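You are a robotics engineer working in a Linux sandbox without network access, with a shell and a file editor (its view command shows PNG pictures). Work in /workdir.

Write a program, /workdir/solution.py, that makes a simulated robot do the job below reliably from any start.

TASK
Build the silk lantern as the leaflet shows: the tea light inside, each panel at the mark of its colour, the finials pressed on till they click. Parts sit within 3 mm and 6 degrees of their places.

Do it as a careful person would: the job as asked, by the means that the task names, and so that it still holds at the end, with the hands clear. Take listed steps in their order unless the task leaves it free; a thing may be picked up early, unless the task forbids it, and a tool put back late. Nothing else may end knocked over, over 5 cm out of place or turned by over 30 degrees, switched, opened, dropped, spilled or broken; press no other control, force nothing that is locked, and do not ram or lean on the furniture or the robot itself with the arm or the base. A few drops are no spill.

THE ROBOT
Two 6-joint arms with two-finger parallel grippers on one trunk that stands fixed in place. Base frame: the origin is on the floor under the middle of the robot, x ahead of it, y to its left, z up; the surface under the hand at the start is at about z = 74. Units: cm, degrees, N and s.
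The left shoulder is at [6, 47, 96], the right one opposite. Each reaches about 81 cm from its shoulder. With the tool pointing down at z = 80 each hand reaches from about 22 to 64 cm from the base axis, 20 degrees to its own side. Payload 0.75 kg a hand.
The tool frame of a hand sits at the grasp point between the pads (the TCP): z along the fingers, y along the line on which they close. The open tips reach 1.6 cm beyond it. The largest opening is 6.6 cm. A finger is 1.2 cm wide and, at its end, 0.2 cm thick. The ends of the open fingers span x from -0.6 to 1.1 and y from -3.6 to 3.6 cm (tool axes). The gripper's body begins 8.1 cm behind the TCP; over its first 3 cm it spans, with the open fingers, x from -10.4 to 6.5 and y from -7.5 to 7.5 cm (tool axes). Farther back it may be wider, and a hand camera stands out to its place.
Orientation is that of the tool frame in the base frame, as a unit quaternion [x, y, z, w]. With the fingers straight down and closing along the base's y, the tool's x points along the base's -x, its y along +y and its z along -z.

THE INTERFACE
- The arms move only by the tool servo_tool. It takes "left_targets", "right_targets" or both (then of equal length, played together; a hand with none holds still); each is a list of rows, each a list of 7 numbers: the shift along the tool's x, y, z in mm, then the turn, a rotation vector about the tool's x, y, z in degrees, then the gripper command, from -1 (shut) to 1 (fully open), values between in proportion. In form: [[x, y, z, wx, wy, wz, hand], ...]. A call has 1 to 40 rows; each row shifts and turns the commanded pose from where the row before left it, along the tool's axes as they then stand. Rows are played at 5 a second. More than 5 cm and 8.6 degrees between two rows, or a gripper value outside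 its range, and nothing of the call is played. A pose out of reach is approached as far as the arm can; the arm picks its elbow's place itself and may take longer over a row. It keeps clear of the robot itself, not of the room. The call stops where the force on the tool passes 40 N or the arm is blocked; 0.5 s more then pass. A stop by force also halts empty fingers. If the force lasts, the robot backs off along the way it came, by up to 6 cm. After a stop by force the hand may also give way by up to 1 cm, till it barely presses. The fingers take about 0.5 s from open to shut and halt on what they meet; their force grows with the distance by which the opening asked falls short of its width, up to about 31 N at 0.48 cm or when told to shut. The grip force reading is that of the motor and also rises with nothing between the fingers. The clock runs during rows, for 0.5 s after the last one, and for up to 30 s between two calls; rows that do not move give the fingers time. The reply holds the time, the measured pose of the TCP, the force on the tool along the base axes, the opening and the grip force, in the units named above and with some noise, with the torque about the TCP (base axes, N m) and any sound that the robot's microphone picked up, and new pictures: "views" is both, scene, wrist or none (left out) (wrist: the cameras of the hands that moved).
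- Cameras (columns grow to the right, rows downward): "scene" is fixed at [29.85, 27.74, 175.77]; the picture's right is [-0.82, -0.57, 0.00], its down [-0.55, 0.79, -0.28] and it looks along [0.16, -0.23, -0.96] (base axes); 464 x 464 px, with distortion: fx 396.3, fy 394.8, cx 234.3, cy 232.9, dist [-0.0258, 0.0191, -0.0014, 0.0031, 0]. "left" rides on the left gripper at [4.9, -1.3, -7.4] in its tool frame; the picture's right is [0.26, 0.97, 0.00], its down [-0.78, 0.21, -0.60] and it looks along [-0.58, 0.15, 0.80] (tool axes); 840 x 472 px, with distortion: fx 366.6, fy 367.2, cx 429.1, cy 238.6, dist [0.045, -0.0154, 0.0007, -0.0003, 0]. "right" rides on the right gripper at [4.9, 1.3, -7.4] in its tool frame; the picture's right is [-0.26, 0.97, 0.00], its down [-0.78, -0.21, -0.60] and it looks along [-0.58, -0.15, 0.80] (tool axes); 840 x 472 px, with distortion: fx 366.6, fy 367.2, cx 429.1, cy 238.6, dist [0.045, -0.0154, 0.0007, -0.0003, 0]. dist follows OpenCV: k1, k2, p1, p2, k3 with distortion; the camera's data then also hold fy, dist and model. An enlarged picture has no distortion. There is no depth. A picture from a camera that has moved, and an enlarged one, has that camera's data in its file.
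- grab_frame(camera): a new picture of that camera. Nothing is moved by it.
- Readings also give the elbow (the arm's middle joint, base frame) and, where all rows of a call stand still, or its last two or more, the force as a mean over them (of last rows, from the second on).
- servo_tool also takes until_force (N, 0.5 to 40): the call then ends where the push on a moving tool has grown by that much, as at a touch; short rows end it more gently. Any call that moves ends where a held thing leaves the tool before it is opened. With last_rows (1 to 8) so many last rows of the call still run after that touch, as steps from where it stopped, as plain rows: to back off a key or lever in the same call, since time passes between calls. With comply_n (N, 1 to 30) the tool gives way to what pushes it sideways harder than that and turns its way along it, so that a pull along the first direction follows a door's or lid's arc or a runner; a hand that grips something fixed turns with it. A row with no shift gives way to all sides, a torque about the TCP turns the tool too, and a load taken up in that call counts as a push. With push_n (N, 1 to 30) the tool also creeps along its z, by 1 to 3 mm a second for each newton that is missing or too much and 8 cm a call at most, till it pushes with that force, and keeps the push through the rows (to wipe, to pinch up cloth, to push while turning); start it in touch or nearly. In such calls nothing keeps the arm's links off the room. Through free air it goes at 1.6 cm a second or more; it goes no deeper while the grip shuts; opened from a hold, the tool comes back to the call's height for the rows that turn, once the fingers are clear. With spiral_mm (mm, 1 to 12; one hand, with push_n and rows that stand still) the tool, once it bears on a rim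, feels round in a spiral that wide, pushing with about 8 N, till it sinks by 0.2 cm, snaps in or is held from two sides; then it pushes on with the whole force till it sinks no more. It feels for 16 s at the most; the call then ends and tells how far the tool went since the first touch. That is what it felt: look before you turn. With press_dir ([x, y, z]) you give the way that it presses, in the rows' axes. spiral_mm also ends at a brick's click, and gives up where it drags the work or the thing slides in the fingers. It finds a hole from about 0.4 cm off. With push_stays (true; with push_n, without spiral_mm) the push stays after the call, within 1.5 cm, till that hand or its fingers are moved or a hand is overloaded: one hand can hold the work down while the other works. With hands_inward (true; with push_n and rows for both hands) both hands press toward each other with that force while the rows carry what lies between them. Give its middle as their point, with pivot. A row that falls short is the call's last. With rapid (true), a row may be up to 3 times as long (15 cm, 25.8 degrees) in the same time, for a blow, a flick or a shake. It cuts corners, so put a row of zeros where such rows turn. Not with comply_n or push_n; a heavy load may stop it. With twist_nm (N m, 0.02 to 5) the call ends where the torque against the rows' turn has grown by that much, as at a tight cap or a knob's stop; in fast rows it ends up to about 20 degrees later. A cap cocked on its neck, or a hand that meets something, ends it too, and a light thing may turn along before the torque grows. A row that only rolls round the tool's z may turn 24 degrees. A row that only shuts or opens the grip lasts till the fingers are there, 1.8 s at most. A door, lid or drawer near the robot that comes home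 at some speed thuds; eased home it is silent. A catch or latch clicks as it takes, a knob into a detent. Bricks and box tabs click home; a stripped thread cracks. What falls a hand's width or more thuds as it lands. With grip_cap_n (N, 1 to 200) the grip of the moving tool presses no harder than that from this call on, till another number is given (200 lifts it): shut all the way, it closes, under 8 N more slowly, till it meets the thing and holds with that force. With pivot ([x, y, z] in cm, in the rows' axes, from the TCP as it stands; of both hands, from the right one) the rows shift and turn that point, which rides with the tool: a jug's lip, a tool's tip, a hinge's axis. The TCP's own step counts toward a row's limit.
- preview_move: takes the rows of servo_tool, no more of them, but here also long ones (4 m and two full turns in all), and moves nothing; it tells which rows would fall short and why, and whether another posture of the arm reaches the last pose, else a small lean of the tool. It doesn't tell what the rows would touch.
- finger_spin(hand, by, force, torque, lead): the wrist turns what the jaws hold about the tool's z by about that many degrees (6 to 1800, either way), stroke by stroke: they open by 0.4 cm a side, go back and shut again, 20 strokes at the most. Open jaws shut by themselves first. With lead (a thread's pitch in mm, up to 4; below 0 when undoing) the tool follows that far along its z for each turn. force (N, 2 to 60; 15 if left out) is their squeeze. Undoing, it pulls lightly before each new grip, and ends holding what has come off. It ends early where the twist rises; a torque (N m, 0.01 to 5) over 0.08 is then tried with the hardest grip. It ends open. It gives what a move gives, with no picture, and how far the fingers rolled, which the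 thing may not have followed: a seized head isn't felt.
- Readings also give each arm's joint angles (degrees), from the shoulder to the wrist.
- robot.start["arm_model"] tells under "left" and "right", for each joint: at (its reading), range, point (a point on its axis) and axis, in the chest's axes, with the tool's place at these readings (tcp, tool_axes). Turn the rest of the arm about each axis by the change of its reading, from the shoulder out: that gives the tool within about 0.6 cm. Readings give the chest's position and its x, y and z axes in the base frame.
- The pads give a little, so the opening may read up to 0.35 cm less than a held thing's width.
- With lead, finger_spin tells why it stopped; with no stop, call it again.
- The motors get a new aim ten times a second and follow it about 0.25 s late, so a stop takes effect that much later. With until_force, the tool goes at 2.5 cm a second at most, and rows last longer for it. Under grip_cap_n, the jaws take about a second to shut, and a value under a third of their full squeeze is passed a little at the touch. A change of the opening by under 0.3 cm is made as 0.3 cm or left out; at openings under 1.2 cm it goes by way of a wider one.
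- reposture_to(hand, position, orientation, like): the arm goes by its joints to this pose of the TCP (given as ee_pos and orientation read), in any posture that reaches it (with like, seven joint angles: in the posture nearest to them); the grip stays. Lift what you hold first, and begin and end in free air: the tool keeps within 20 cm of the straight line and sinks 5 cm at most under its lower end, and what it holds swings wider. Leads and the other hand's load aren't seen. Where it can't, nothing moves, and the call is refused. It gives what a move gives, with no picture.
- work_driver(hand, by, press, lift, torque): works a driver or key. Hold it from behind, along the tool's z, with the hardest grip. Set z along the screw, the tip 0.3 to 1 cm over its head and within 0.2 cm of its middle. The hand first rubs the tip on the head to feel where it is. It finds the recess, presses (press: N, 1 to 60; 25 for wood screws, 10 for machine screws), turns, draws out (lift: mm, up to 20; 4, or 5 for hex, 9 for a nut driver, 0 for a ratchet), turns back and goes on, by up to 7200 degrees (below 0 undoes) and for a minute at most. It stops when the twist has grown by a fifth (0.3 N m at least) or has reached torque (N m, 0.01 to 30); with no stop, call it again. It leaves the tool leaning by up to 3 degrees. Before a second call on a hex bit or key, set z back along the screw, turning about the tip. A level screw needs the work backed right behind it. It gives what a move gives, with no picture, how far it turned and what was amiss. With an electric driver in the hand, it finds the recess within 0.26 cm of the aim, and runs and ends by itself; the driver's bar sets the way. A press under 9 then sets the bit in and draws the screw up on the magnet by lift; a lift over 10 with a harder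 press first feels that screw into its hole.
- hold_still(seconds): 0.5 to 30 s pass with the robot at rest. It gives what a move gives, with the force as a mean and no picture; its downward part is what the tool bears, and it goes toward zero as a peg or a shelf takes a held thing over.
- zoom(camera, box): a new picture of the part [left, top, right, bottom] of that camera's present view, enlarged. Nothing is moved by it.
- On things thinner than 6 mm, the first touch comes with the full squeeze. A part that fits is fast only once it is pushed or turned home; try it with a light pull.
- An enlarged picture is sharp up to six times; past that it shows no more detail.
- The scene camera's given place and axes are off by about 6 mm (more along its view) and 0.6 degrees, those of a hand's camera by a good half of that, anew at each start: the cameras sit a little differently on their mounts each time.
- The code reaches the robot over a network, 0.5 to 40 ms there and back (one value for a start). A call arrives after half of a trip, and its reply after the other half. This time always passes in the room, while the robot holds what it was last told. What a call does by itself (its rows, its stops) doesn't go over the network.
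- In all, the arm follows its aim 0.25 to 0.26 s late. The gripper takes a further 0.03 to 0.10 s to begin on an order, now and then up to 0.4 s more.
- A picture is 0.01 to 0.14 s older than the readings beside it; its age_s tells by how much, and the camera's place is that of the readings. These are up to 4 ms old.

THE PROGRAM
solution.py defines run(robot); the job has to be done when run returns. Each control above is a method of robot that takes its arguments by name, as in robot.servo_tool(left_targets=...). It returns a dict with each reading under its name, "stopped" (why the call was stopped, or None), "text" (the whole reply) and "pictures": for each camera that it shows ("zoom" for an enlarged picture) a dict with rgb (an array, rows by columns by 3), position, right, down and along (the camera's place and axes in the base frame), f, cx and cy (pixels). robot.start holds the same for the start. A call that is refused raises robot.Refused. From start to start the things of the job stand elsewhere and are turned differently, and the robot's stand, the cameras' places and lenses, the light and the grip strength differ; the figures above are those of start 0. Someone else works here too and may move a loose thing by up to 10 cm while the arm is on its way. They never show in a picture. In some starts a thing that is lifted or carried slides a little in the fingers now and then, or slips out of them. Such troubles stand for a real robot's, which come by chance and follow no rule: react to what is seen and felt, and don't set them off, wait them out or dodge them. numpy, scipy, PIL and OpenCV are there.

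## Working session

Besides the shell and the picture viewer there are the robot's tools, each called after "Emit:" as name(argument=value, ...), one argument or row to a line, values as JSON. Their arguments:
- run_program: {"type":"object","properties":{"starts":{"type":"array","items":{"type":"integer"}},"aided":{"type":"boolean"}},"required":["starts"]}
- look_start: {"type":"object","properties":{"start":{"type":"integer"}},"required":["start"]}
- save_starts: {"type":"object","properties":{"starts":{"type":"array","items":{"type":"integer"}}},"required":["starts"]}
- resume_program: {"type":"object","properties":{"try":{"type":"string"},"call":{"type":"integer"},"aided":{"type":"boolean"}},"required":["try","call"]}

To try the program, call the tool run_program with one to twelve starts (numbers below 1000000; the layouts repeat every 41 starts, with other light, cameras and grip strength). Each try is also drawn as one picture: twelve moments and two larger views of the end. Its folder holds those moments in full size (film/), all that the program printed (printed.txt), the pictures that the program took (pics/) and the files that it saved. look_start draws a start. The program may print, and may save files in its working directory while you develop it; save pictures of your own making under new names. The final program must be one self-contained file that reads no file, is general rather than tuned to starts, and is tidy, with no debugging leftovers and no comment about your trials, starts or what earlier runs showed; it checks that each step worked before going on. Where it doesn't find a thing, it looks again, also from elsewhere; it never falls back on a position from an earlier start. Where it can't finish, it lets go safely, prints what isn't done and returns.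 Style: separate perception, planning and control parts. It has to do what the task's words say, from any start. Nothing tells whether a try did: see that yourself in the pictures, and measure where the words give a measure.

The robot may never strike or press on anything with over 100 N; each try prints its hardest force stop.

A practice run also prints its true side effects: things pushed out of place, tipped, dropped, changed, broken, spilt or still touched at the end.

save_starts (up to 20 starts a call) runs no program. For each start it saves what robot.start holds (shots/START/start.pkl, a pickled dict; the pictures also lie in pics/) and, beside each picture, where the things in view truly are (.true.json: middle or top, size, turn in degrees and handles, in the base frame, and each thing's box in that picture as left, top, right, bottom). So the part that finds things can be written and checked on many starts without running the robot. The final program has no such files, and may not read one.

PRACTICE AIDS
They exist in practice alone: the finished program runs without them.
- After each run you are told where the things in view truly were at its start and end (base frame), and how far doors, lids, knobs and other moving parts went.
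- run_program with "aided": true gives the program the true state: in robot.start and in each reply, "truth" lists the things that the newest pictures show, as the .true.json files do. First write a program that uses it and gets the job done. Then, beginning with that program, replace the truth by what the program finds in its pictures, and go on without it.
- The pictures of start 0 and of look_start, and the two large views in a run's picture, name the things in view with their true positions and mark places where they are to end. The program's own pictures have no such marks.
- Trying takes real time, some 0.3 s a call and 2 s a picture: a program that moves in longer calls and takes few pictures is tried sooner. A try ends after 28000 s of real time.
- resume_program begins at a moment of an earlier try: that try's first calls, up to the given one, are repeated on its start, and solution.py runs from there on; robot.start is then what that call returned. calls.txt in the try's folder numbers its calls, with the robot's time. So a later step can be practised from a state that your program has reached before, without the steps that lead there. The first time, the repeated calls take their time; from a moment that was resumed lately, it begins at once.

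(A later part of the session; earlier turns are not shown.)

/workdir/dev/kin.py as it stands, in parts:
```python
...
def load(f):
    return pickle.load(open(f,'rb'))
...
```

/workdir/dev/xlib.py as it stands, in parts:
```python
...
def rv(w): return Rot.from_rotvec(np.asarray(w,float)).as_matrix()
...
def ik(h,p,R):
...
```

View /workdir/tmp/a.png

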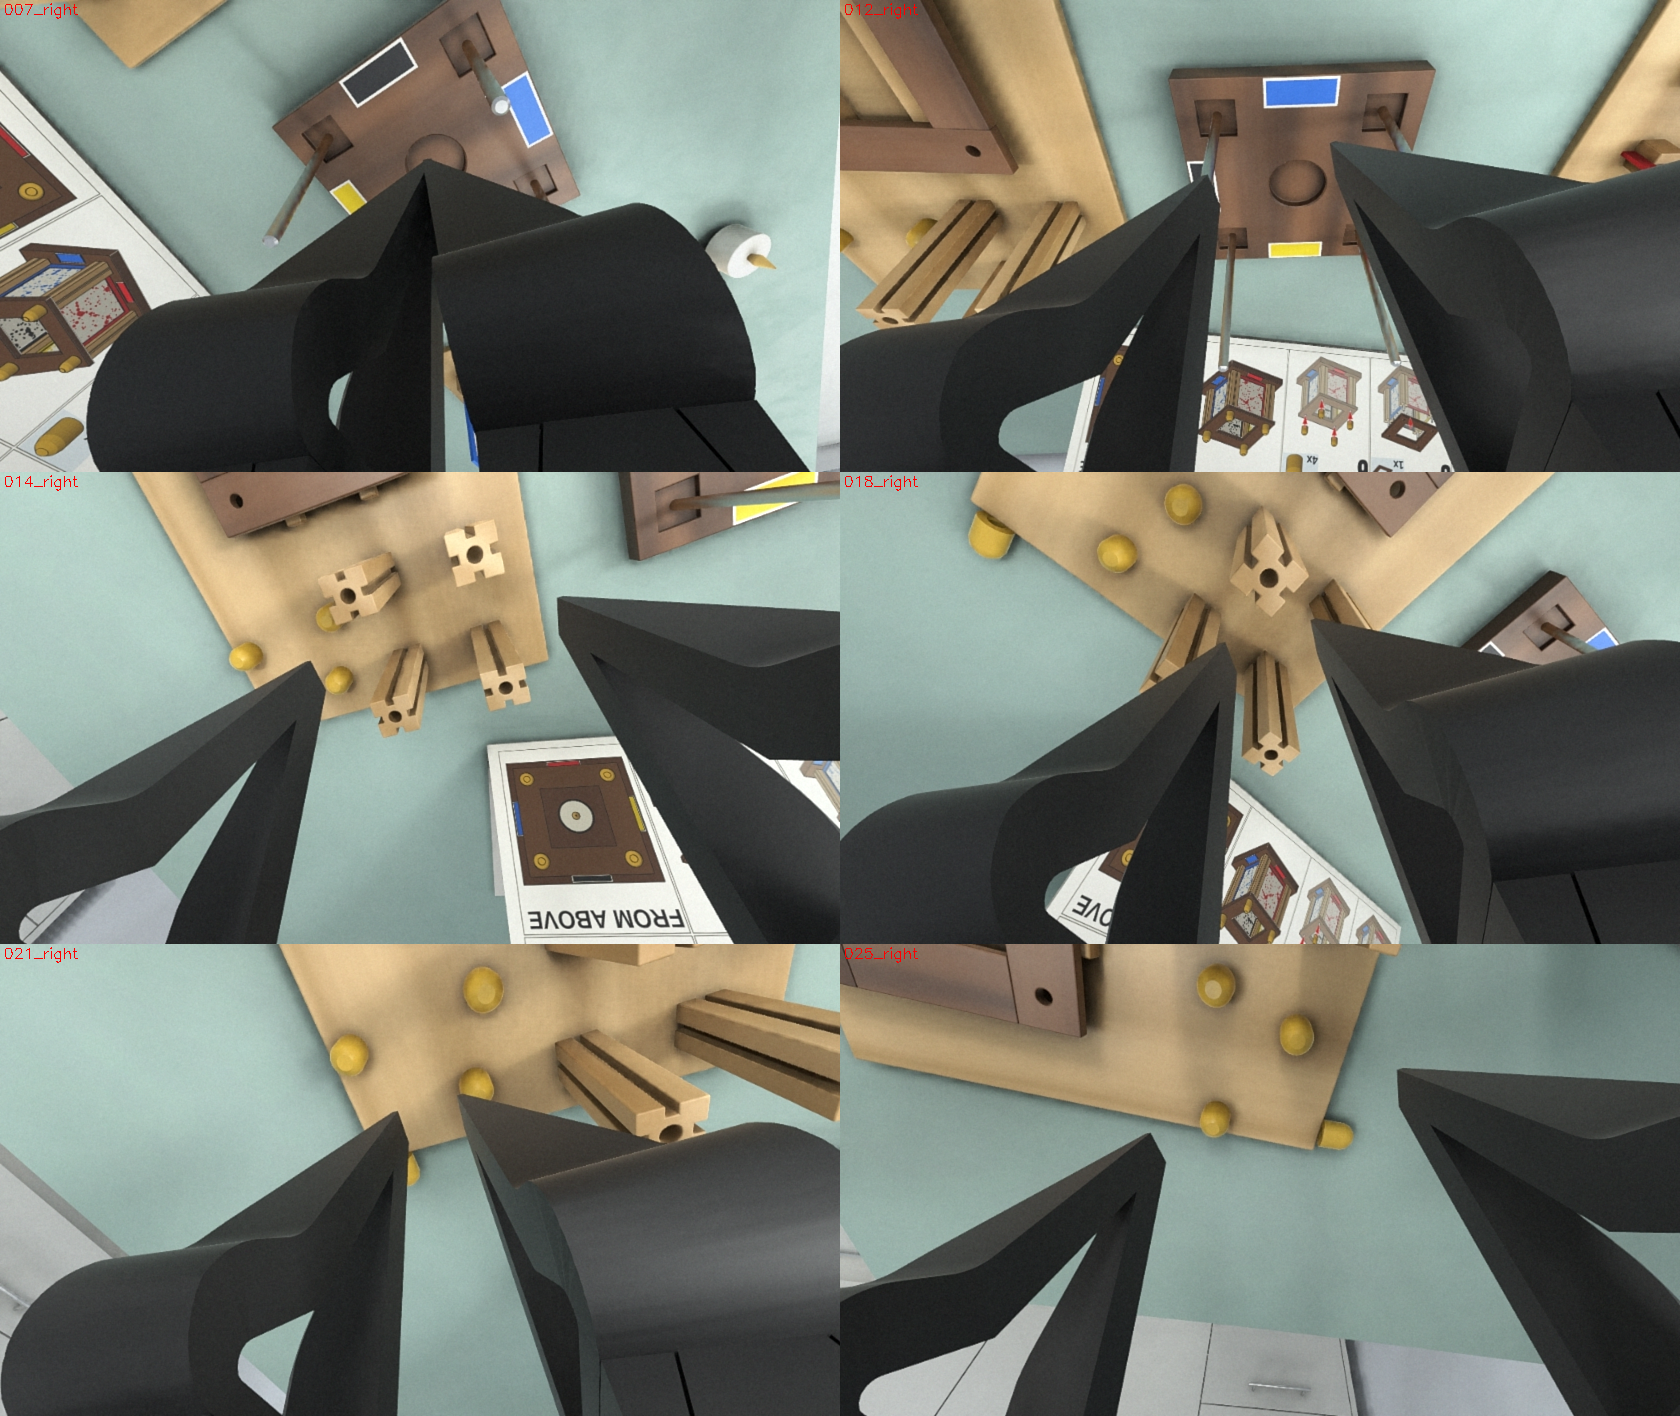

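View /workdir/tmp/b.png

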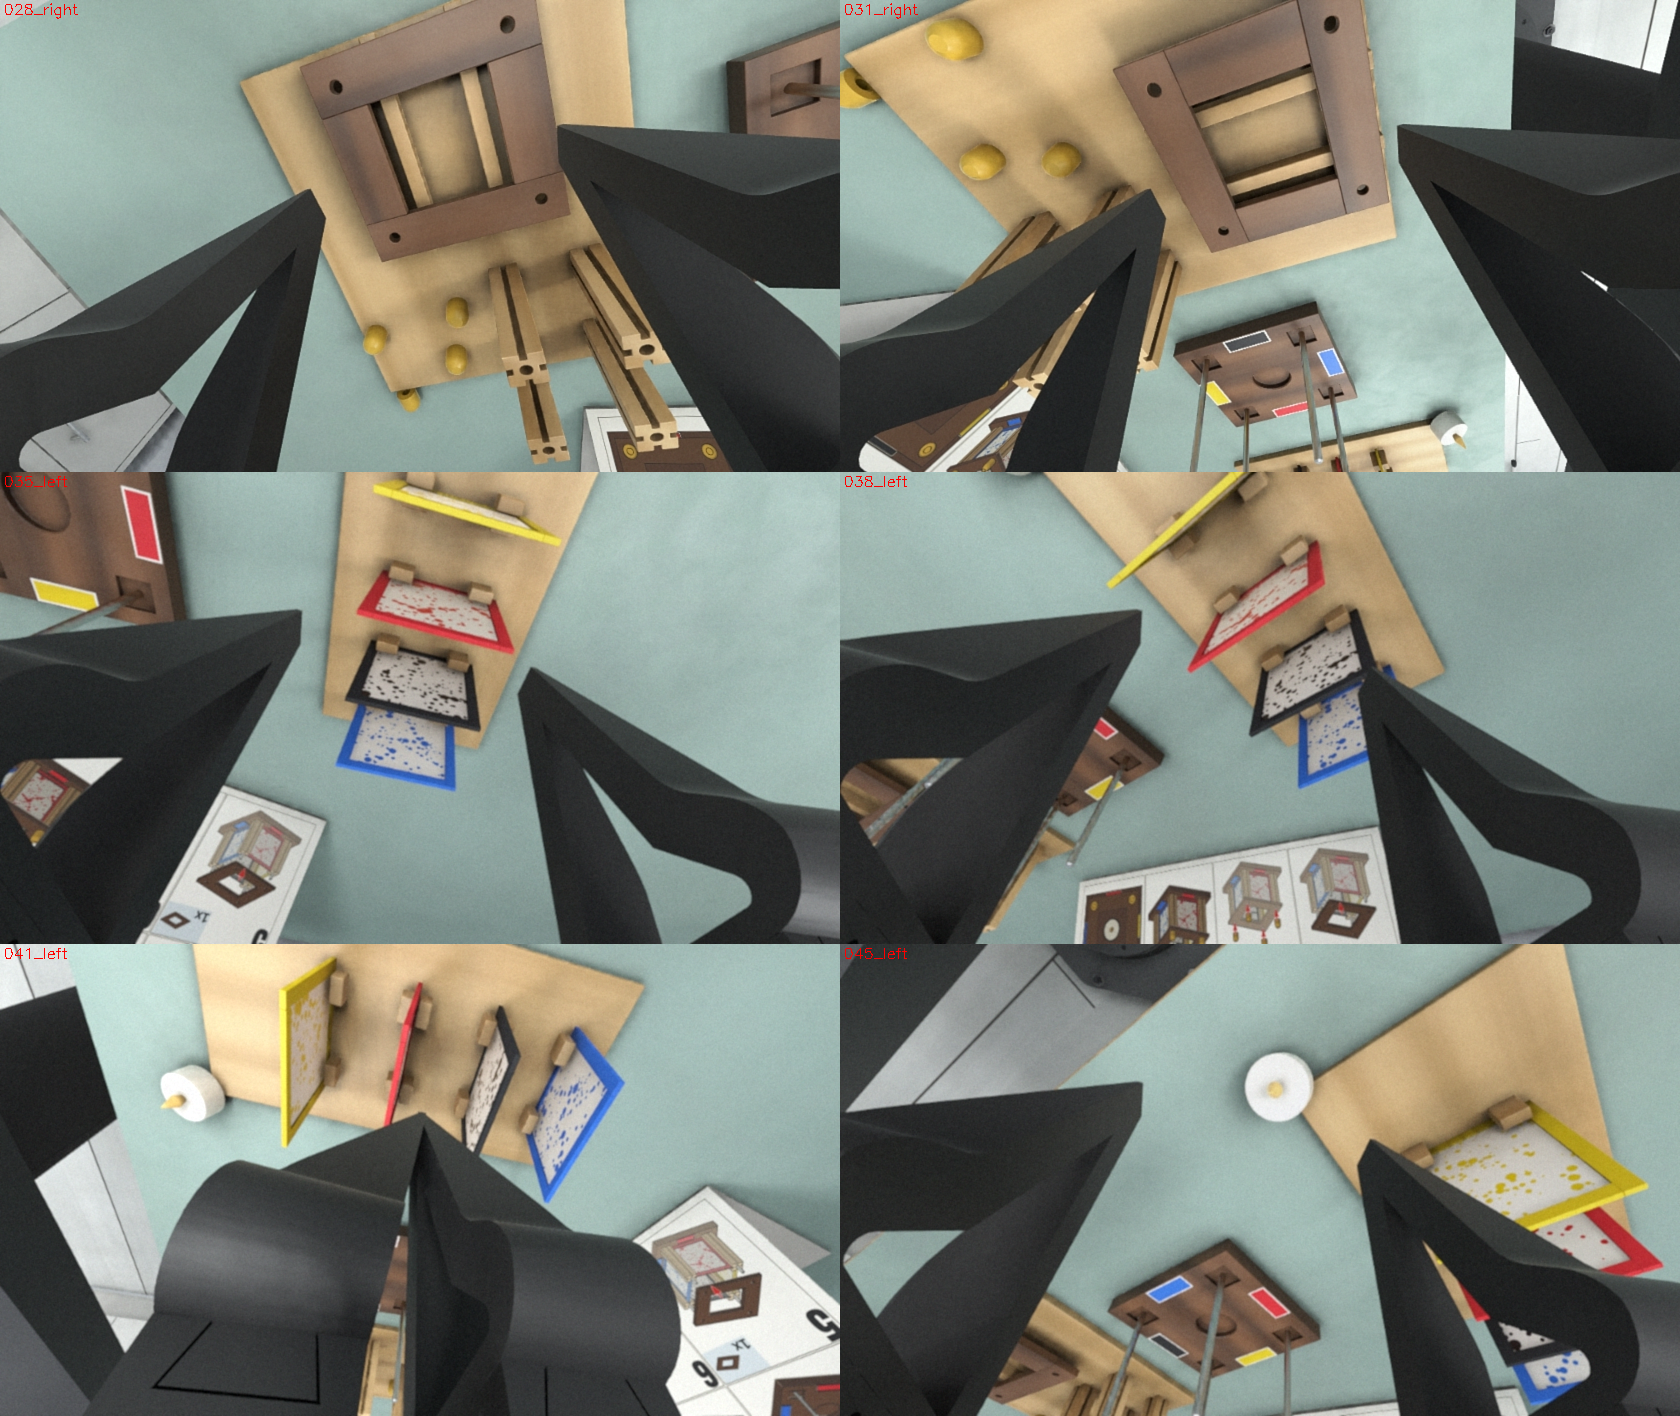

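Emit:
save_starts(
  starts=[41,78],
)

```text
shots/41: start.pkl, pics/000_scene.true.json, pics/000_right.true.json, pics/000_left.true.json
shots/78: start.pkl, pics/000_scene.true.json, pics/000_right.true.json, pics/000_left.true.json
```

```bash
cd /workdir; cat tmp/tr2.py; python3 - <<'E'
import json
for s in (0,41,37,78):
    try: t=json.load(open(f'shots/{s}/pics/000_scene.true.json'))['things']
    except Exception as e: print(s,e); continue
    print(s,[(x['name'][:12],x['centre'],x['yaw']) for x in t if x['name'] in('lantern base','post board','blue silk panel','battery tea light') or 'rack' in x['name']], set(x['name'] for x in t))
    print(json.load(open(f'shots/{s}/pics/000_scene.json')))
E
```

```text
import json,pickle,sys
import numpy as np
for s in range(41):
    T={}
    for c in ['scene','left','right']:
        for t in json.load(open(f'shots/{s}/pics/000_{c}.true.json'))['things']:
            T[(t['name'],tuple(t['centre']))]=t
    d=pickle.load(open(f'shots/{s}/start.pkl','rb'))
    g=lambda n:[t for (m,_),t in T.items() if n in m]
    f=lambda t:f"({t['centre'][0]:.0f},{t['centre'][1]:.0f},y{t['yaw']:.0f}"+(f",t{t['tilt']})" if t['tilt']>3 else ')')
    print(s,'base',*map(f,g('lantern base')),'light',*map(f,g('light')),'red',*map(f,g('red')),'frame',*map(f,g('frame')),'fin',[ (t['centre'][2],t['tilt']) for t in g('finial') if t['centre'][2]<75.7 or t['tilt']], len(g('finial')),'R',np.round(d['right_ee_pos']).tolist(),'L',np.round(d['left_ee_pos']).tolist(), set((t['name'],tuple(t['size'])) for t in T.values() if not any(k in t['name'] for k in ['finial','panel','post','frame','base','light'])))
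0 [('lantern base', [47.6, -0.8, 80.3], -178.0), ('battery tea ', [30.7, 17.6, 76.4], 99.0), ('blue silk pa', [56.8, 25.6, 79.3], -89.0), ('post board', [45.9, -25.3, 75.2], -92.0)] {'post board', 'gold finial', 'black silk panel', 'red silk panel', 'battery tea light', 'yellow silk panel', 'lantern base', 'blue silk panel', 'lantern top frame', 'grooved post'}
{'position': [29.85, 27.74, 175.77], 'right': [-0.8185, -0.5745, 0.0], 'down': [-0.5516, 0.7858, -0.2798], 'along': [0.1608, -0.229, -0.96], 'f': 396.3, 'cx': 234.3, 'cy': 232.9, 'fy': 394.8, 'dist': [-0.0258, 0.0191, -0.0014, 0.0031, 0], 'model': 'radial', 'age_s': 0.07}
41 [('lantern base', [47.6, -0.8, 80.3], -178.0), ('battery tea ', [30.7, 17.6, 76.4], 99.0), ('blue silk pa', [56.8, 25.6, 79.3], -89.0)] {'gold finial', 'black silk panel', 'red silk panel', 'battery tea light', 'yellow silk panel', 'panel board', 'lantern base', 'blue silk panel', 'lantern top frame', 'grooved post'}
{'position': [23.5, 14.43, 188.3], 'right': [-0.5323, -0.8466, 0.0], 'down': [-0.8351, 0.5251, -0.1636], 'along': [0.1385, -0.0871, -0.9865], 'f': 481.0, 'cx': 234.3, 'cy': 232.9, 'fy': 479.2, 'dist': [-0.0258, 0.0191, -0.0014, 0.0031, 0], 'model': 'radial', 'age_s': 0.032}
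37 [('lantern base', [57.1, -4.3, 80.3], -117.0), ('battery tea ', [45.3, 23.3, 76.7], -11.0), ('blue silk pa', [66.8, 15.2, 79.3], -98.0), ('post board', [52.6, -28.8, 75.2], -91.0)] {'post board', 'gold finial', 'black silk panel', 'red silk panel', 'battery tea light', 'yellow silk panel', 'lantern base', 'blue silk panel', 'lantern top frame', 'grooved post'}
{'position': [-7.77, -110.76, 122.63], 'right': [0.8457, -0.5337, 0.0], 'down': [-0.1515, -0.2401, -0.9588], 'along': [0.5118, 0.8109, -0.2839], 'f': 603.0, 'cx': 234.3, 'cy': 232.9, 'fy': 600.8, 'dist': [-0.0258, 0.0191, -0.0014, 0.0031, 0], 'model': 'radial', 'age_s': 0.036}
78 [('lantern base', [57.1, -4.3, 80.3], -117.0), ('battery tea ', [45.3, 23.3, 76.7], -11.0), ('blue silk pa', [66.8, 15.2, 79.3], -98.0), ('post board', [52.6, -28.8, 75.2], -91.0)] {'post board', 'gold finial', 'black silk panel', 'red silk panel', 'battery tea light', 'yellow silk panel', 'lantern base', 'blue silk panel', 'lantern top frame', 'grooved post'}
{'position': [30.61, -2.78, 176.29], 'right': [-0.168, -0.9858, 0.0], 'down': [-0.9493, 0.1618, -0.2694], 'along': [0.2656, -0.0453, -0.963], 'f': 543.5, 'cx': 234.3, 'cy': 232.9, 'fy': 541.5, 'dist': [-0.0258, 0.0191, -0.0014, 0.0031, 0], 'model': 'radial', 'age_s': 0.118}
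```

```bash
cd /workdir; cat > tmp/ortho.py <<'E'
import numpy as np, cv2, pickle, sys
tiles=[]
for s in list(range(41))+[41,78]:
    d=pickle.load(open(f'shots/{s}/start.pkl','rb'));p=d['pictures']['scene']
    xs=np.arange(85,10,-.4);ys=np.arange(55,-55,-.4)
    X=np.stack(np.broadcast_arrays(xs[:,None],ys[None],74.),-1)-p['position']
    u=X@p['right']/(X@p['along'])*p['f']+p['cx'];v=X@p['down']/(X@p['along'])*p['f']+p['cy']
    im=cv2.remap(p['rgb'][:,:,::-1].copy(),u.astype('f4'),v.astype('f4'),cv2.INTER_LINEAR)
    for x in(20,30): im[int((85-x)/.4),::3]=(0,0,255)
    cv2.putText(im,str(s),(2,14),0,.5,(255,0,255),2);tiles.append(im)
tiles=tiles[:42]
cv2.imwrite('tmp/a.png',np.vstack([np.hstack(tiles[i:i+6]) for i in range(0,42,6)]))
E
python3 tmp/ortho.py
```

```text
(no output)
```

View /workdir/tmp/a.png

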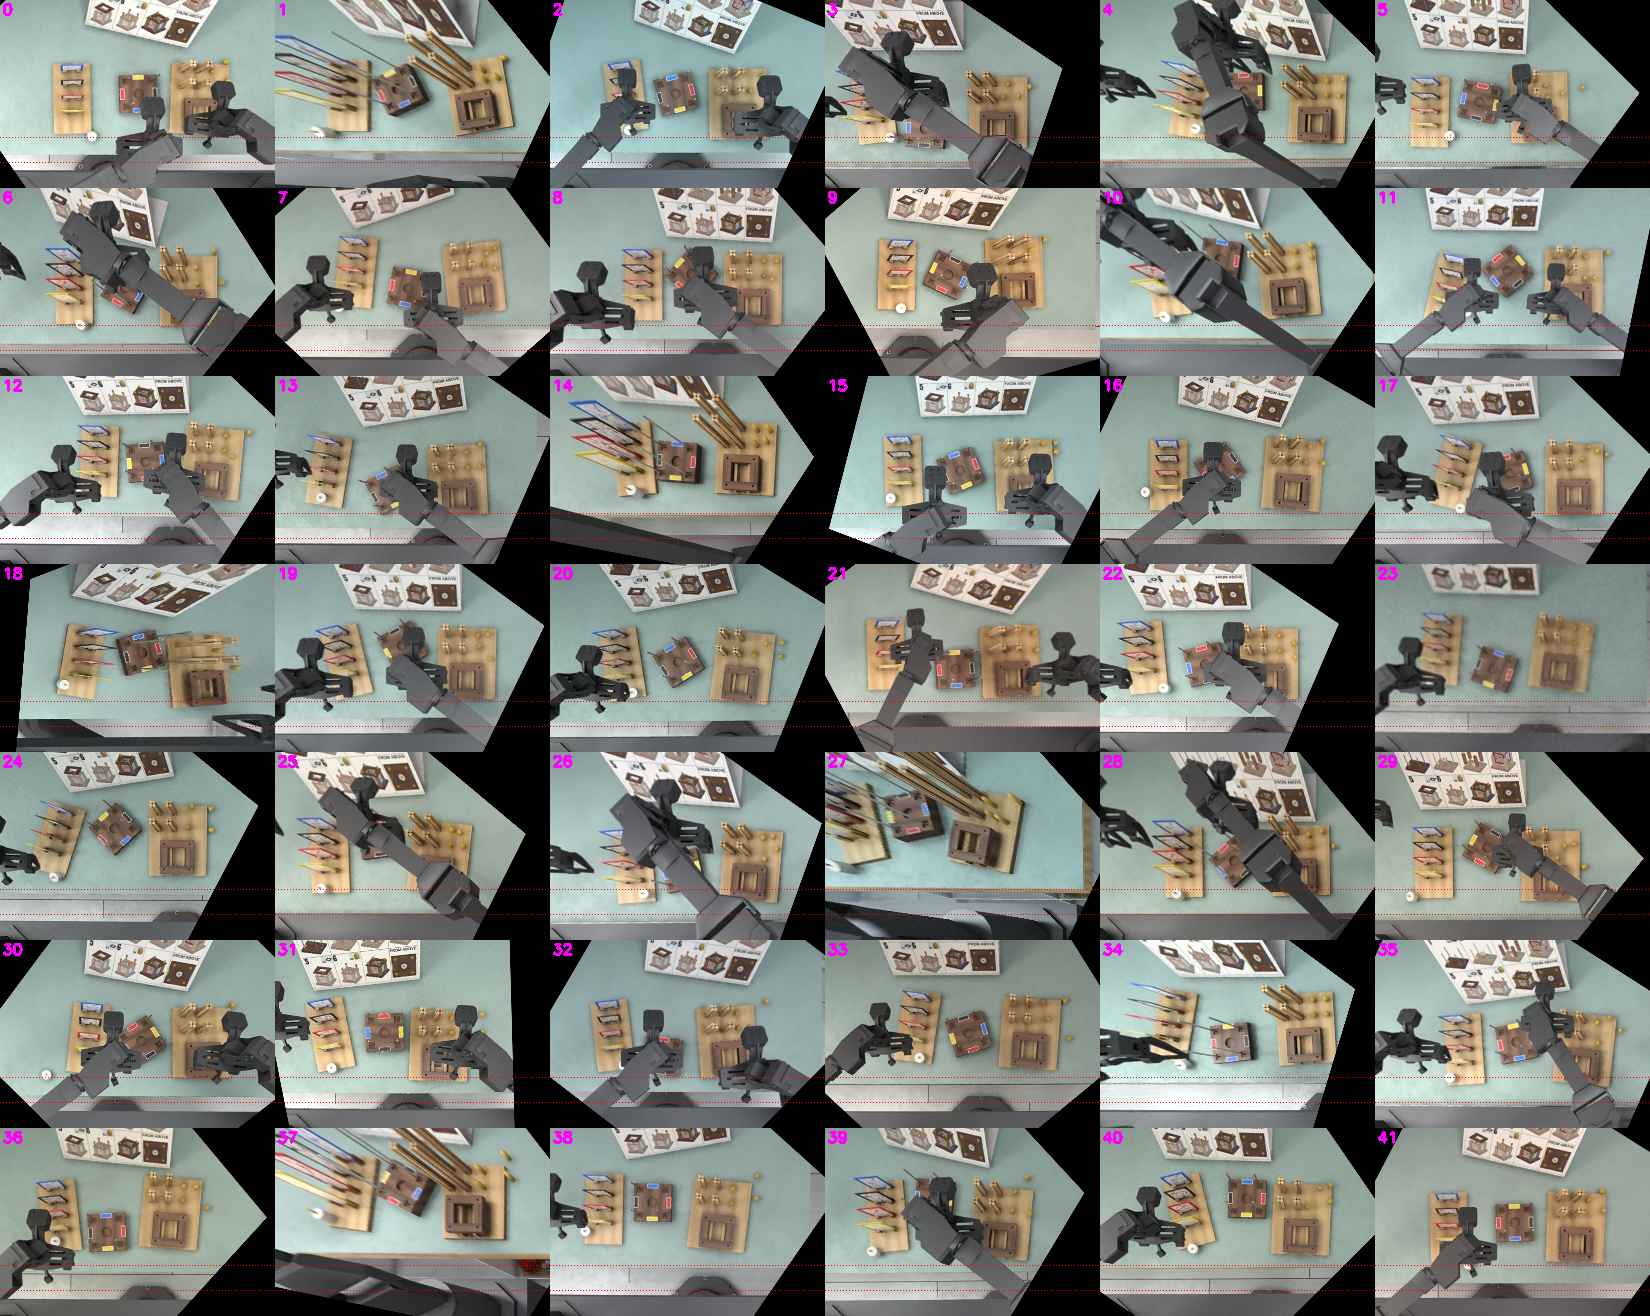

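```bash
cd /workdir; cat > tmp/fing.py <<'E'
import numpy as np, cv2, pickle
# median picture over the starts, warped to a common lens
out=[]
for h in('right','left'):
    ims=[]
    for s in range(41):
        d=pickle.load(open(f'shots/{s}/start.pkl','rb'));p=d['pictures'][h]
        if s<6 and h=='right':print(s,{k:v for k,v in p.items() if k in('f','fy','cx','cy','dist')},d[h+'_finger_gap'])
        K=np.array([[p['f'],0,p['cx']],[0,p['fy'],p['cy']],[0,0,1]]);K2=np.array([[366.,0,420],[0,366,236],[0,0,1]])
        ims.append(cv2.undistort(p['rgb'][:,:,::-1].copy(),K,np.array(p['dist'],float),None,K2))
    out.append(np.median(ims,0).astype(np.uint8))
    if h=='right': a=np.hstack([cv2.resize(((i[100:260,240:640]/255.)**.6*255).astype(np.uint8),None,fx=1.05,fy=1.05) for i in ims[:4]]),np.hstack([cv2.resize(((i[100:260,240:640]/255.)**.6*255).astype(np.uint8),None,fx=1.05,fy=1.05) for i in ims[4:8]])
cv2.imwrite('tmp/a.png',np.vstack([np.hstack(out),*a]))
E
python3 tmp/fing.py; python3 - <<'E'
import pickle
for n,kw,r in pickle.load(open('/workdir/runs/006_start0/log.pkl','rb')):
    if n=='servo_tool': print([ (h,r[h+'_finger_gap'],kw[h+'_targets'][-1][6]) for h in('left','right') if h+'_targets' in kw],end=' ')
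print(r.keys())
E
```

```text
0 {'f': 366.6, 'cx': 429.1, 'cy': 238.6, 'fy': 367.2, 'dist': array([ 0.045 , -0.0154,  0.0007, -0.0003,  0.    ])} 6.6
1 {'f': 366.6, 'cx': 429.1, 'cy': 238.6, 'fy': 367.2, 'dist': array([ 0.045 , -0.0154,  0.0007, -0.0003,  0.    ])} 6.59
2 {'f': 366.6, 'cx': 429.1, 'cy': 238.6, 'fy': 367.2, 'dist': array([ 0.045 , -0.0154,  0.0007, -0.0003,  0.    ])} 6.61
3 {'f': 366.6, 'cx': 429.1, 'cy': 238.6, 'fy': 367.2, 'dist': array([ 0.045 , -0.0154,  0.0007, -0.0003,  0.    ])} 6.61
4 {'f': 366.6, 'cx': 429.1, 'cy': 238.6, 'fy': 367.2, 'dist': array([ 0.045 , -0.0154,  0.0007, -0.0003,  0.    ])} 6.59
5 {'f': 366.6, 'cx': 429.1, 'cy': 238.6, 'fy': 367.2, 'dist': array([ 0.045 , -0.0154,  0.0007, -0.0003,  0.    ])} 6.6
[('left', 6.6, 1.0)] [('right', 6.6, 1)] [('right', 0.0, -1)] [('right', 3.3, 0)] [('right', 6.6, 1)] [('right', 2.31, -0.3)] [('right', 1.62, -0.5)] [('right', 6.6, 1)] [('right', 6.6, 1)] [('right', 6.6, 1)] [('right', 6.6, 1.0)] [('left', 6.6, 1)] [('left', 6.6, 1)] [('left', 0.0, -1)] [('left', 6.53, 1)] [('left', 6.53, 1)] [('left', 0.0, -1)] dict_keys(['stopped', 'text', '1.55 times; it has an f, cx and cy of its own', 'truth', 'real', 'pictures'])
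```

View /workdir/tmp/a.png

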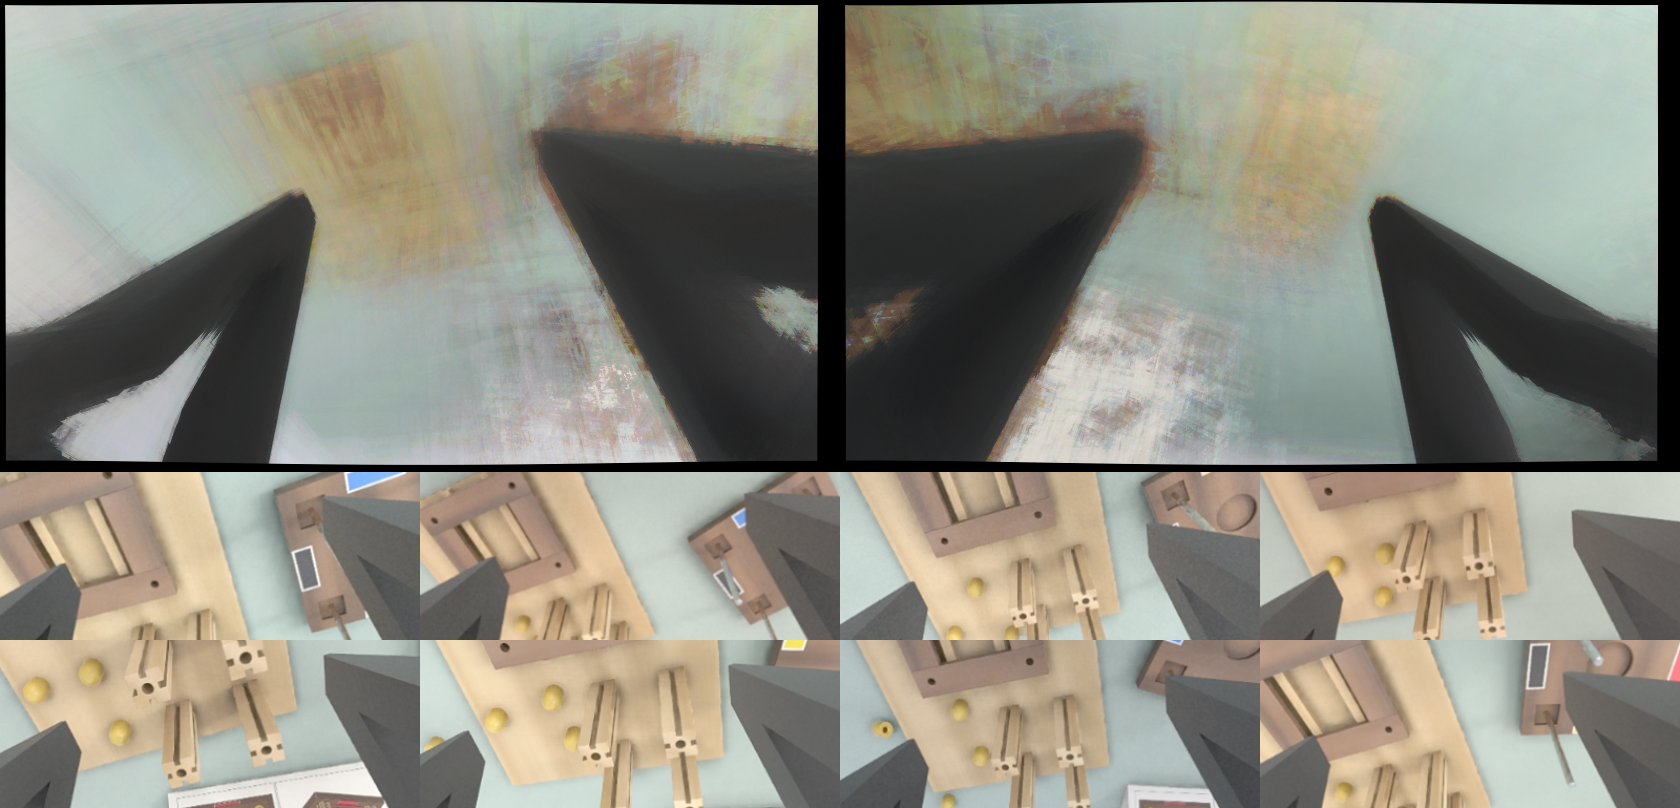

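```bash
cd /workdir; cat tmp/exp3.py; cat runs/007_start1/printed.txt | cut -c1-200 | head -120
```

```text
def run(robot):
    r=Rec(robot); h='left'
    r.go('right',[30,-30,100],toolR(0,0))
    R=toolR(-55,0); P=np.array([34,7,98.]); rad=Rz(-55)@[1,0,0]; tan=Rz(-55)@[0,1,0]
    r.go(h,P,R)
    for i in range(20): r.go(h,P,R)
    for i in range(6): r.call('hold_still',seconds=2)
    for sg in (1,-1):
        for i in range(40):
            P=P+tan*.03*sg; r.go(h,P,R)
    for sg in (1,-1):
        for i in range(40):
            P=P+rad*.03*sg; r.go(h,P,R)
    for sg in (-1,1):
        for i in range(25):
            P=P+np.array([0,0,.3*sg]); r.go(h,P,R)
    for k in range(3):
      for sg in (-1,1):
        for i in range(3):
            P=P+np.array([0,0,2.5*sg]); r.go(h,P,R,step=.5,**([{},dict(until_force=30),dict(comply_n=20)][k]))
    r.save()
```

```bash
cd /workdir; cat > tmp/an6.py <<'E'
import sys;sys.path.insert(0,'dev')
from xlib import *
from plot import plot
L=pickle.load(open('runs/007_start1/log.pkl','rb'));h='left'
p=np.array(L[0][2][h+'_ee_pos']);R=Rot.from_quat(L[0][2][h+'_orientation']).as_matrix()
U=[];Y=[];Tt=[];Q=[]
for n,kw,r in L[1:]:
    for row in kw.get(h+'_targets',[]):
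        p=p+R@row[:3]/10;R=R@rv(np.radians(row[3:6]))
    if h+'_ee_pos' not in r: continue
    U.append(ik(h,p,R));Y.append(ik(h,np.array(r[h+'_ee_pos']),Rot.from_quat(r[h+'_orientation']).as_matrix()));Tt.append(r['t']);Q.append(np.array(r[h+'_joint angles'])[[0,1,3,4,5,6]])
U,Y,Q=map(np.array,(U,Y,Q));np.set_printoptions(precision=2,suppress=True,linewidth=200)
for i in list(range(1,30,2))+list(range(30,len(U),4)):print(i,Tt[i],U[i],(Y-U)[i],Q[i])
print(L[5][2]['text'])
E
python3 tmp/an6.py; cat dev/plot.py
```

```text
1 4.1 [-55.01  26.84  67.1    0.    86.06  -0.01] [ 0.1  -0.67  0.48  0.1   0.25 -0.49] [54.9 26.2 67.6 -0.1 86.2  0.5]
3 5.6 [-55.01  26.84  67.1    0.    86.06  -0.01] [ 0.04 -0.69  0.53  0.21  0.01 -0.47] [55.  26.2 67.6 -0.2 86.1  0.4]
5 7.0 [-55.01  26.84  67.1    0.    86.06  -0.01] [ 0.02 -0.62  0.4   0.21  0.07 -0.48] [55.  26.3 67.5 -0.2 86.   0.4]
7 8.4 [-55.01  26.84  67.1    0.    86.06  -0.01] [ 0.03 -0.71  0.54  0.16 -0.14 -0.36] [55.  26.3 67.5 -0.2 86.   0.4]
9 9.9 [-55.01  26.84  67.1    0.    86.06  -0.01] [ 0.02 -0.69  0.51  0.16 -0.12 -0.37] [55.  26.3 67.5 -0.2 86.   0.4]
11 11.3 [-55.01  26.84  67.1    0.    86.06  -0.01] [ 0.01 -0.65  0.45  0.16 -0.1  -0.38] [55.  26.3 67.4 -0.2 86.   0.4]
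13 12.8 [-55.01  26.84  67.1    0.    86.06  -0.01] [-0.   -0.61  0.41  0.16 -0.1  -0.4 ] [55.  26.3 67.4 -0.2 86.   0.4]
15 14.2 [-55.01  26.84  67.1    0.    86.06  -0.01] [-0.01 -0.59  0.39  0.16 -0.1  -0.41] [55.  26.4 67.4 -0.2 86.   0.4]
17 15.6 [-55.01  26.84  67.1    0.    86.06  -0.01] [-0.03 -0.57  0.39  0.16 -0.13 -0.43] [55.  26.4 67.4 -0.2 86.   0.4]
19 17.1 [-55.01  26.84  67.1    0.    86.06  -0.01] [-0.04 -0.55  0.38  0.16 -0.13 -0.44] [55.  26.4 67.4 -0.2 85.9  0.4]
21 18.5 [-55.01  26.84  67.1    0.    86.06  -0.01] [-0.05 -0.53  0.36  0.16 -0.14 -0.44] [55.  26.4 67.4 -0.2 85.9  0.4]
23 23.5 [-55.01  26.84  67.1    0.    86.06  -0.01] [-0.06 -0.49  0.35  0.16 -0.17 -0.4 ] [55.1 26.5 67.4 -0.2 85.9  0.4]
25 28.5 [-55.01  26.84  67.1    0.    86.06  -0.01] [-0.06 -0.48  0.4   0.16 -0.23 -0.4 ] [55.1 26.5 67.3 -0.2 85.9  0.4]
27 33.5 [-55.01  26.84  67.1    0.    86.06  -0.01] [-0.07 -0.46  0.42  0.16 -0.27 -0.41] [55.1 26.5 67.3 -0.2 85.9  0.4]
29 35.0 [-54.94  26.84  67.1    0.    86.06   0.06] [-0.12 -0.42  0.35  0.16 -0.24 -0.37] [55.1 26.6 67.3 -0.2 85.9  0.2]
30 35.7 [-54.9   26.84  67.1    0.    86.06   0.1 ] [-0.15 -0.4   0.33  0.16 -0.23 -0.39] [55.1 26.6 67.3 -0.2 85.9  0.2]
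34 38.5 [-54.76  26.84  67.1    0.    86.06   0.24] [-0.22 -0.41  0.36  0.16 -0.26 -0.3 ] [55.  26.6 67.3 -0.2 85.9  0.1]
38 41.4 [-54.62  26.84  67.1    0.    86.06   0.38] [-0.29 -0.39  0.32  0.16 -0.24 -0.38] [55.  26.6 67.3 -0.2 85.9  0. ]
42 44.3 [-54.48  26.84  67.09   0.    86.07   0.52] [-0.3  -0.34  0.24  0.16 -0.21 -0.38] [54.8 26.6 67.3 -0.2 85.9 -0.2]
46 47.1 [-54.34  26.84  67.09   0.    86.07   0.66] [-0.31 -0.36  0.34  0.16 -0.28 -0.3 ] [54.7 26.6 67.2 -0.2 85.9 -0.3]
50 50.0 [-54.2   26.85  67.08   0.    86.07   0.8 ] [-0.31 -0.28  0.16  0.16 -0.18 -0.4 ] [54.6 26.7 67.2 -0.2 85.9 -0.4]
54 52.9 [-54.06  26.85  67.08   0.    86.07   0.94] [-0.31 -0.27  0.13  0.16 -0.17 -0.4 ] [54.4 26.7 67.1 -0.2 85.9 -0.6]
58 55.7 [-53.92  26.86  67.07   0.    86.07   1.08] [-0.34 -0.32  0.23  0.31 -0.27 -0.44] [54.2 26.7 67.1 -0.2 85.9 -0.7]
62 58.6 [-53.78  26.86  67.06   0.    86.08   1.22] [-0.36 -0.31  0.23  0.31 -0.27 -0.45] [54.1 26.7 67.1 -0.2 85.9 -0.8]
66 61.5 [-53.64  26.87  67.05   0.    86.08   1.36] [-0.32 -0.33  0.23  0.31 -0.26 -0.42] [53.9 26.7 67.1 -0.2 86.  -1. ]
70 64.3 [-53.71  26.86  67.06   0.    86.08   1.29] [-0.18 -0.31  0.17  0.31 -0.21 -0.28] [53.9 26.7 67.  -0.2 86.  -1. ]
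74 67.2 [-53.85  26.86  67.07   0.    86.08   1.15] [-0.04 -0.31  0.18  0.31 -0.23 -0.14] [53.9 26.8 67.  -0.2 86.  -1. ]
78 70.1 [-53.99  26.85  67.07   0.    86.07   1.01] [ 0.12 -0.16 -0.    0.21  0.01  0.03] [53.9 26.8 67.1 -0.2 86.  -1. ]
82 73.0 [-54.13  26.85  67.08   0.    86.07   0.87] [ 0.13 -0.15  0.03  0.21 -0.04  0.04] [54.  26.8 67.1 -0.2 86.  -0.9]
86 75.8 [-54.27  26.85  67.09   0.    86.07   0.73] [ 0.12 -0.16  0.1   0.21 -0.1   0.03] [54.2 26.8 67.1 -0.2 86.  -0.7]
90 78.7 [-54.41  26.84  67.09   0.    86.07   0.59] [ 0.09 -0.11  0.05  0.21 -0.09 -0.  ] [54.3 26.8 67.1 -0.2 86.  -0.6]
94 81.5 [-54.55  26.84  67.1    0.    86.06   0.45] [ 0.04 -0.16  0.17  0.21 -0.16 -0.05] [54.5 26.8 67.1 -0.2 86.  -0.4]
98 84.4 [-54.69  26.84  67.1    0.    86.06   0.31] [ 0.09 -0.1   0.09  0.31 -0.09 -0.  ] [54.6 26.8 67.1 -0.3 86.  -0.4]
102 87.3 [-54.83  26.84  67.1    0.    86.06   0.17] [ 0.1  -0.09  0.07  0.31 -0.08  0.  ] [54.7 26.9 67.1 -0.3 86.  -0.2]
106 90.2 [-54.97  26.84  67.1    0.    86.06   0.03] [ 0.16 -0.06  0.04  0.31 -0.08  0.06] [54.8 26.9 67.1 -0.3 86.  -0.1]
110 93.0 [-55.01  27.04  66.77   0.    86.19  -0.01] [ 0.07 -0.24  0.35  0.31 -0.21 -0.03] [54.9 26.9 67.1 -0.3 86.   0. ]
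114 95.9 [-55.01  27.31  66.32   0.    86.36  -0.01] [ 0.03 -0.59  0.66  0.31 -0.42 -0.06] [55.  26.9 66.8 -0.3 86.1  0. ]
118 98.8 [-55.01  27.59  65.87   0.    86.54  -0.01] [ 0.01 -0.72  0.6   0.31 -0.24 -0.08] [55.  26.9 66.4 -0.3 86.2  0.1]
122 101.7 [-55.01  27.86  65.42   0.    86.72  -0.01] [ 0.03 -0.73  0.54  0.21  0.03 -0.05] [55.  27.2 65.9 -0.2 86.7  0.1]
126 104.6 [-55.01  28.14  64.96   0.    86.9   -0.01] [ 0.03 -0.64  0.39  0.21  0.1  -0.05] [55.  27.5 65.4 -0.2 86.9  0. ]
130 107.5 [-55.01  28.42  64.5    0.    87.08  -0.01] [-0.01 -0.59  0.36  0.21  0.08 -0.1 ] [55.  27.9 64.9 -0.2 87.1  0. ]
134 110.3 [-55.01  28.7   64.03   0.    87.26  -0.01] [ 0.01 -0.57  0.41  0.21  0.01 -0.07] [55.  28.2 64.4 -0.2 87.2  0. ]
138 113.2 [-55.01  28.99  63.56   0.    87.45  -0.01] [-0.02 -0.64  0.47  0.21  0.02 -0.1 ] [55.  28.4 64.  -0.2 87.4  0. ]
142 116.0 [-55.01  29.27  63.09   0.    87.64  -0.01] [-0.02 -0.64  0.42  0.21  0.07 -0.1 ] [55.  28.7 63.5 -0.2 87.7  0. ]
146 118.9 [-55.01  29.56  62.61   0.    87.83  -0.01] [-0.02 -0.68  0.5   0.16 -0.12 -0.1 ] [55.  29.1 62.9 -0.2 87.8  0. ]
150 121.8 [-55.01  29.41  62.85   0.    87.73  -0.01] [-0.03 -0.38 -0.06  0.16  0.13 -0.11] [55.  29.2 62.6 -0.2 87.9  0. ]
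154 124.7 [-55.01  29.13  63.33   0.    87.54  -0.01] [-0.05  0.04 -0.72  0.21  0.53 -0.13] [55.  29.2 62.6 -0.2 87.9  0. ]
158 127.5 [-55.01  28.84  63.8    0.    87.36  -0.01] [-0.04  0.33 -0.78  0.2   0.55 -0.12] [55.  29.2 63.  -0.2 87.9  0.1]
162 130.4 [-55.01  28.56  64.27   0.    87.17  -0.01] [ 0.04  0.61 -0.55  0.04  0.35 -0.04] [55.  29.2 63.7 -0.1 87.5  0.1]
166 133.3 [-55.01  28.28  64.73   0.    86.99  -0.01] [-0.01  0.74 -0.46  0.09  0.28 -0.09] [55.  29.2 64.  -0.1 87.4  0.1]
170 136.1 [-55.01  28.    65.19   0.    86.81  -0.01] [-0.    1.05 -0.64  0.09  0.42 -0.08] [55.  29.2 64.4 -0.1 87.3  0.1]
174 139.0 [-55.01  27.73  65.65   0.    86.63  -0.01] [-0.03  1.25 -0.64  0.14  0.37 -0.11] [55.  29.1 64.9 -0.1 87.1  0.1]
178 141.9 [-55.01  27.45  66.1    0.    86.45  -0.01] [-0.    1.56 -0.82  0.08  0.6  -0.09] [55.  29.1 65.3 -0.1 87.   0.1]
182 144.7 [-55.01  27.18  66.55   0.    86.28  -0.01] [-0.05  1.65 -0.59  0.13  0.42 -0.13] [55.  29.  65.8 -0.1 86.8  0.1]
186 147.6 [-55.01  26.9   66.99   0.    86.11  -0.01] [-0.04  1.61 -0.36  0.13  0.24 -0.13] [55.  28.7 66.4 -0.1 86.5  0.1]
190 150.5 [-55.01  27.    68.55   0.    84.44  -0.01] [-0.02  1.5  -0.53  0.03  0.47 -0.1 ] [55.  28.6 67.9 -0.1 84.9  0.1]
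194 153.3 [-55.01  27.31  70.36   0.    82.33  -0.01] [-0.03  1.1  -0.65  0.09  0.37 -0.02] [55.1 28.5 69.6 -0.1 82.8  0.1]
198 156.2 [-55.01  27.7   72.03   0.    80.27  -0.01] [-0.04  0.67 -0.59  0.09  0.48 -0.03] [55.1 28.5 71.3 -0.1 80.8  0.1]
202 159.1 [-55.01  28.18  73.58   0.    78.25  -0.01] [-0.04  0.27 -0.82  0.1   0.6  -0.03] [55.1 28.5 72.7 -0.1 78.8  0.1]
206 161.9 [-55.01  28.73  75.     0.    76.27  -0.01] [-0.03 -0.31 -0.4   0.11  0.25 -0.03] [55.  28.6 74.4 -0.1 76.7  0.1]
210 164.8 [-55.01  29.37  76.3    0.    74.33  -0.01] [-0.05 -0.72 -0.47  0.17  0.37 -0.07] [55.  28.8 75.7 -0.1 74.8  0.1]
214 167.7 [-55.01  29.37  76.3    0.    74.33  -0.01] [-0.06 -0.23 -0.03  0.17 -0.05 -0.08] [55.  29.2 76.2 -0.1 74.3  0.1]
218 170.5 [-55.01  28.73  75.     0.    76.27  -0.01] [ 0.02  0.35  0.51  0.04 -0.2   0.03] [55.  29.2 75.3 -0.1 76.2  0.1]
222 173.4 [-55.01  28.18  73.58   0.    78.25  -0.01] [-0.01  0.82  0.33  0.09 -0.08 -0.1 ] [55.  29.2 73.7 -0.1 78.3  0.1]
226 176.3 [-55.01  27.7   72.03   0.    80.27  -0.01] [-0.03  1.26  0.33  0.13 -0.1  -0.12] [55.  29.1 72.2 -0.1 80.2  0.1]
230 179.1 [-55.01  27.31  70.36   0.    82.33  -0.01] [-0.03  1.53  0.8   0.12 -0.33 -0.12] [55.  29.  71.  -0.1 82.1  0.1]
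234 182.0 [-55.01  27.    68.55   0.    84.44  -0.01] [ 0.02  1.64  0.62  0.07 -0.15 -0.07] [55.  28.7 69.1 -0.1 84.3  0.1]
238 185.7 [-55.01  27.43  70.93   0.    81.64  -0.01] [-0.05  1.05 -0.66  0.09  0.44 -0.13] [55.  28.6 70.2 -0.1 82.1  0.1]
242 191.7 [-55.01  27.43  70.93   0.    81.64  -0.01] [-0.    1.51  0.48  0.07 -0.14 -0.09] [55.  29.1 71.3 -0.1 81.6  0.1]
246 197.8 [-55.01  29.71  76.91   0.    73.38  -0.01] [-0.04 -0.56 -0.76  0.12  0.6  -0.04] [55.  29.3 76.1 -0.1 74.   0.1]
250 203.9 [-55.01  27.43  70.93   0.    81.64  -0.01] [ 0.01  1.08 -0.63  0.04  0.47 -0.07] [55.  28.7 70.2 -0.1 82.1  0.1]
254 209.9 [-55.01  27.43  70.93   0.    81.64  -0.01] [-0.    1.56  0.49  0.12 -0.05 -0.1 ] [55.  29.1 71.4 -0.1 81.5  0.1]
t: 6.3
left_ee_pos: [33.95, 7.24, 98.32]
left_orientation: [0.458, 0.889, 0.001, 0.002]
left_wrist_force: [-3.5, 4.4, 0.1]
left_mean force: [-2.99, 4.35, -0.35]
left_torque: [0.13, 0.12, 0.01]
left_finger_gap: 6.59
left_grasp_force: 0.2
left_joint angles: [55.0, 26.2, 0.0, 67.5, -0.2, 86.0, 0.4]
left_elbow: [16.7, 31.79, 120.3]
right_ee_pos: [30.04, -29.84, 99.73]
right_orientation: [0.001, 1.0, -0.001, -0.007]
right_wrist_force: [2.7, 3.1, 0.9]
right_mean force: [3.64, 2.86, 0.68]
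right_torque: [-0.09, 0.09, -0.02]
right_finger_gap: 6.59
right_grasp_force: 0.0
right_joint angles: [35.2, -10.1, 0.0, 113.4, 0.4, 77.5, 35.2]
right_elbow: [6.51, -46.68, 126.6]
left joints allow a turn about the tool's z of: [170.0, -170.0]
chest position: [-0.01, -0.02, 95.99]
chest axes: [[1.0, 0.0, 0.0], [0.0, 1.0, 0.0], [0.0, 0.0, 1.0]]
import numpy as np, cv2
def plot(series,out,W=1500,H=190):
    ims=[]
    for title,Y in series:
        Y=np.array(Y,float).reshape(len(Y),-1);im=np.full((H,W,3),255,np.uint8);lo,hi=np.nanmin(Y),np.nanmax(Y);hi+=1e-9
        y=lambda v:int(H-8-(v-lo)/(hi-lo)*(H-16))
        for k in range(0,len(Y),10):cv2.line(im,(int(k*W/len(Y)),0),(int(k*W/len(Y)),H),(235,235,235))
        cv2.line(im,(0,y(0)),(W,y(0)),(150,150,150))
        for j in range(Y.shape[1]):
            c=[(0,0,220),(0,160,0),(220,0,0),(0,150,200),(200,0,200),(0,0,0)][j%6]
            cv2.polylines(im,[np.array([[int(i*W/len(Y)),y(v)] for i,v in enumerate(Y[:,j]) if v==v])],False,c,1,cv2.LINE_AA)
        cv2.putText(im,f'{title} [{lo:.2f},{hi:.2f}]',(5,14),0,.5,(0,0,0));cv2.line(im,(0,H-1),(W,H-1),(0,0,0));ims.append(im)
    cv2.imwrite(out,np.vstack(ims))
```

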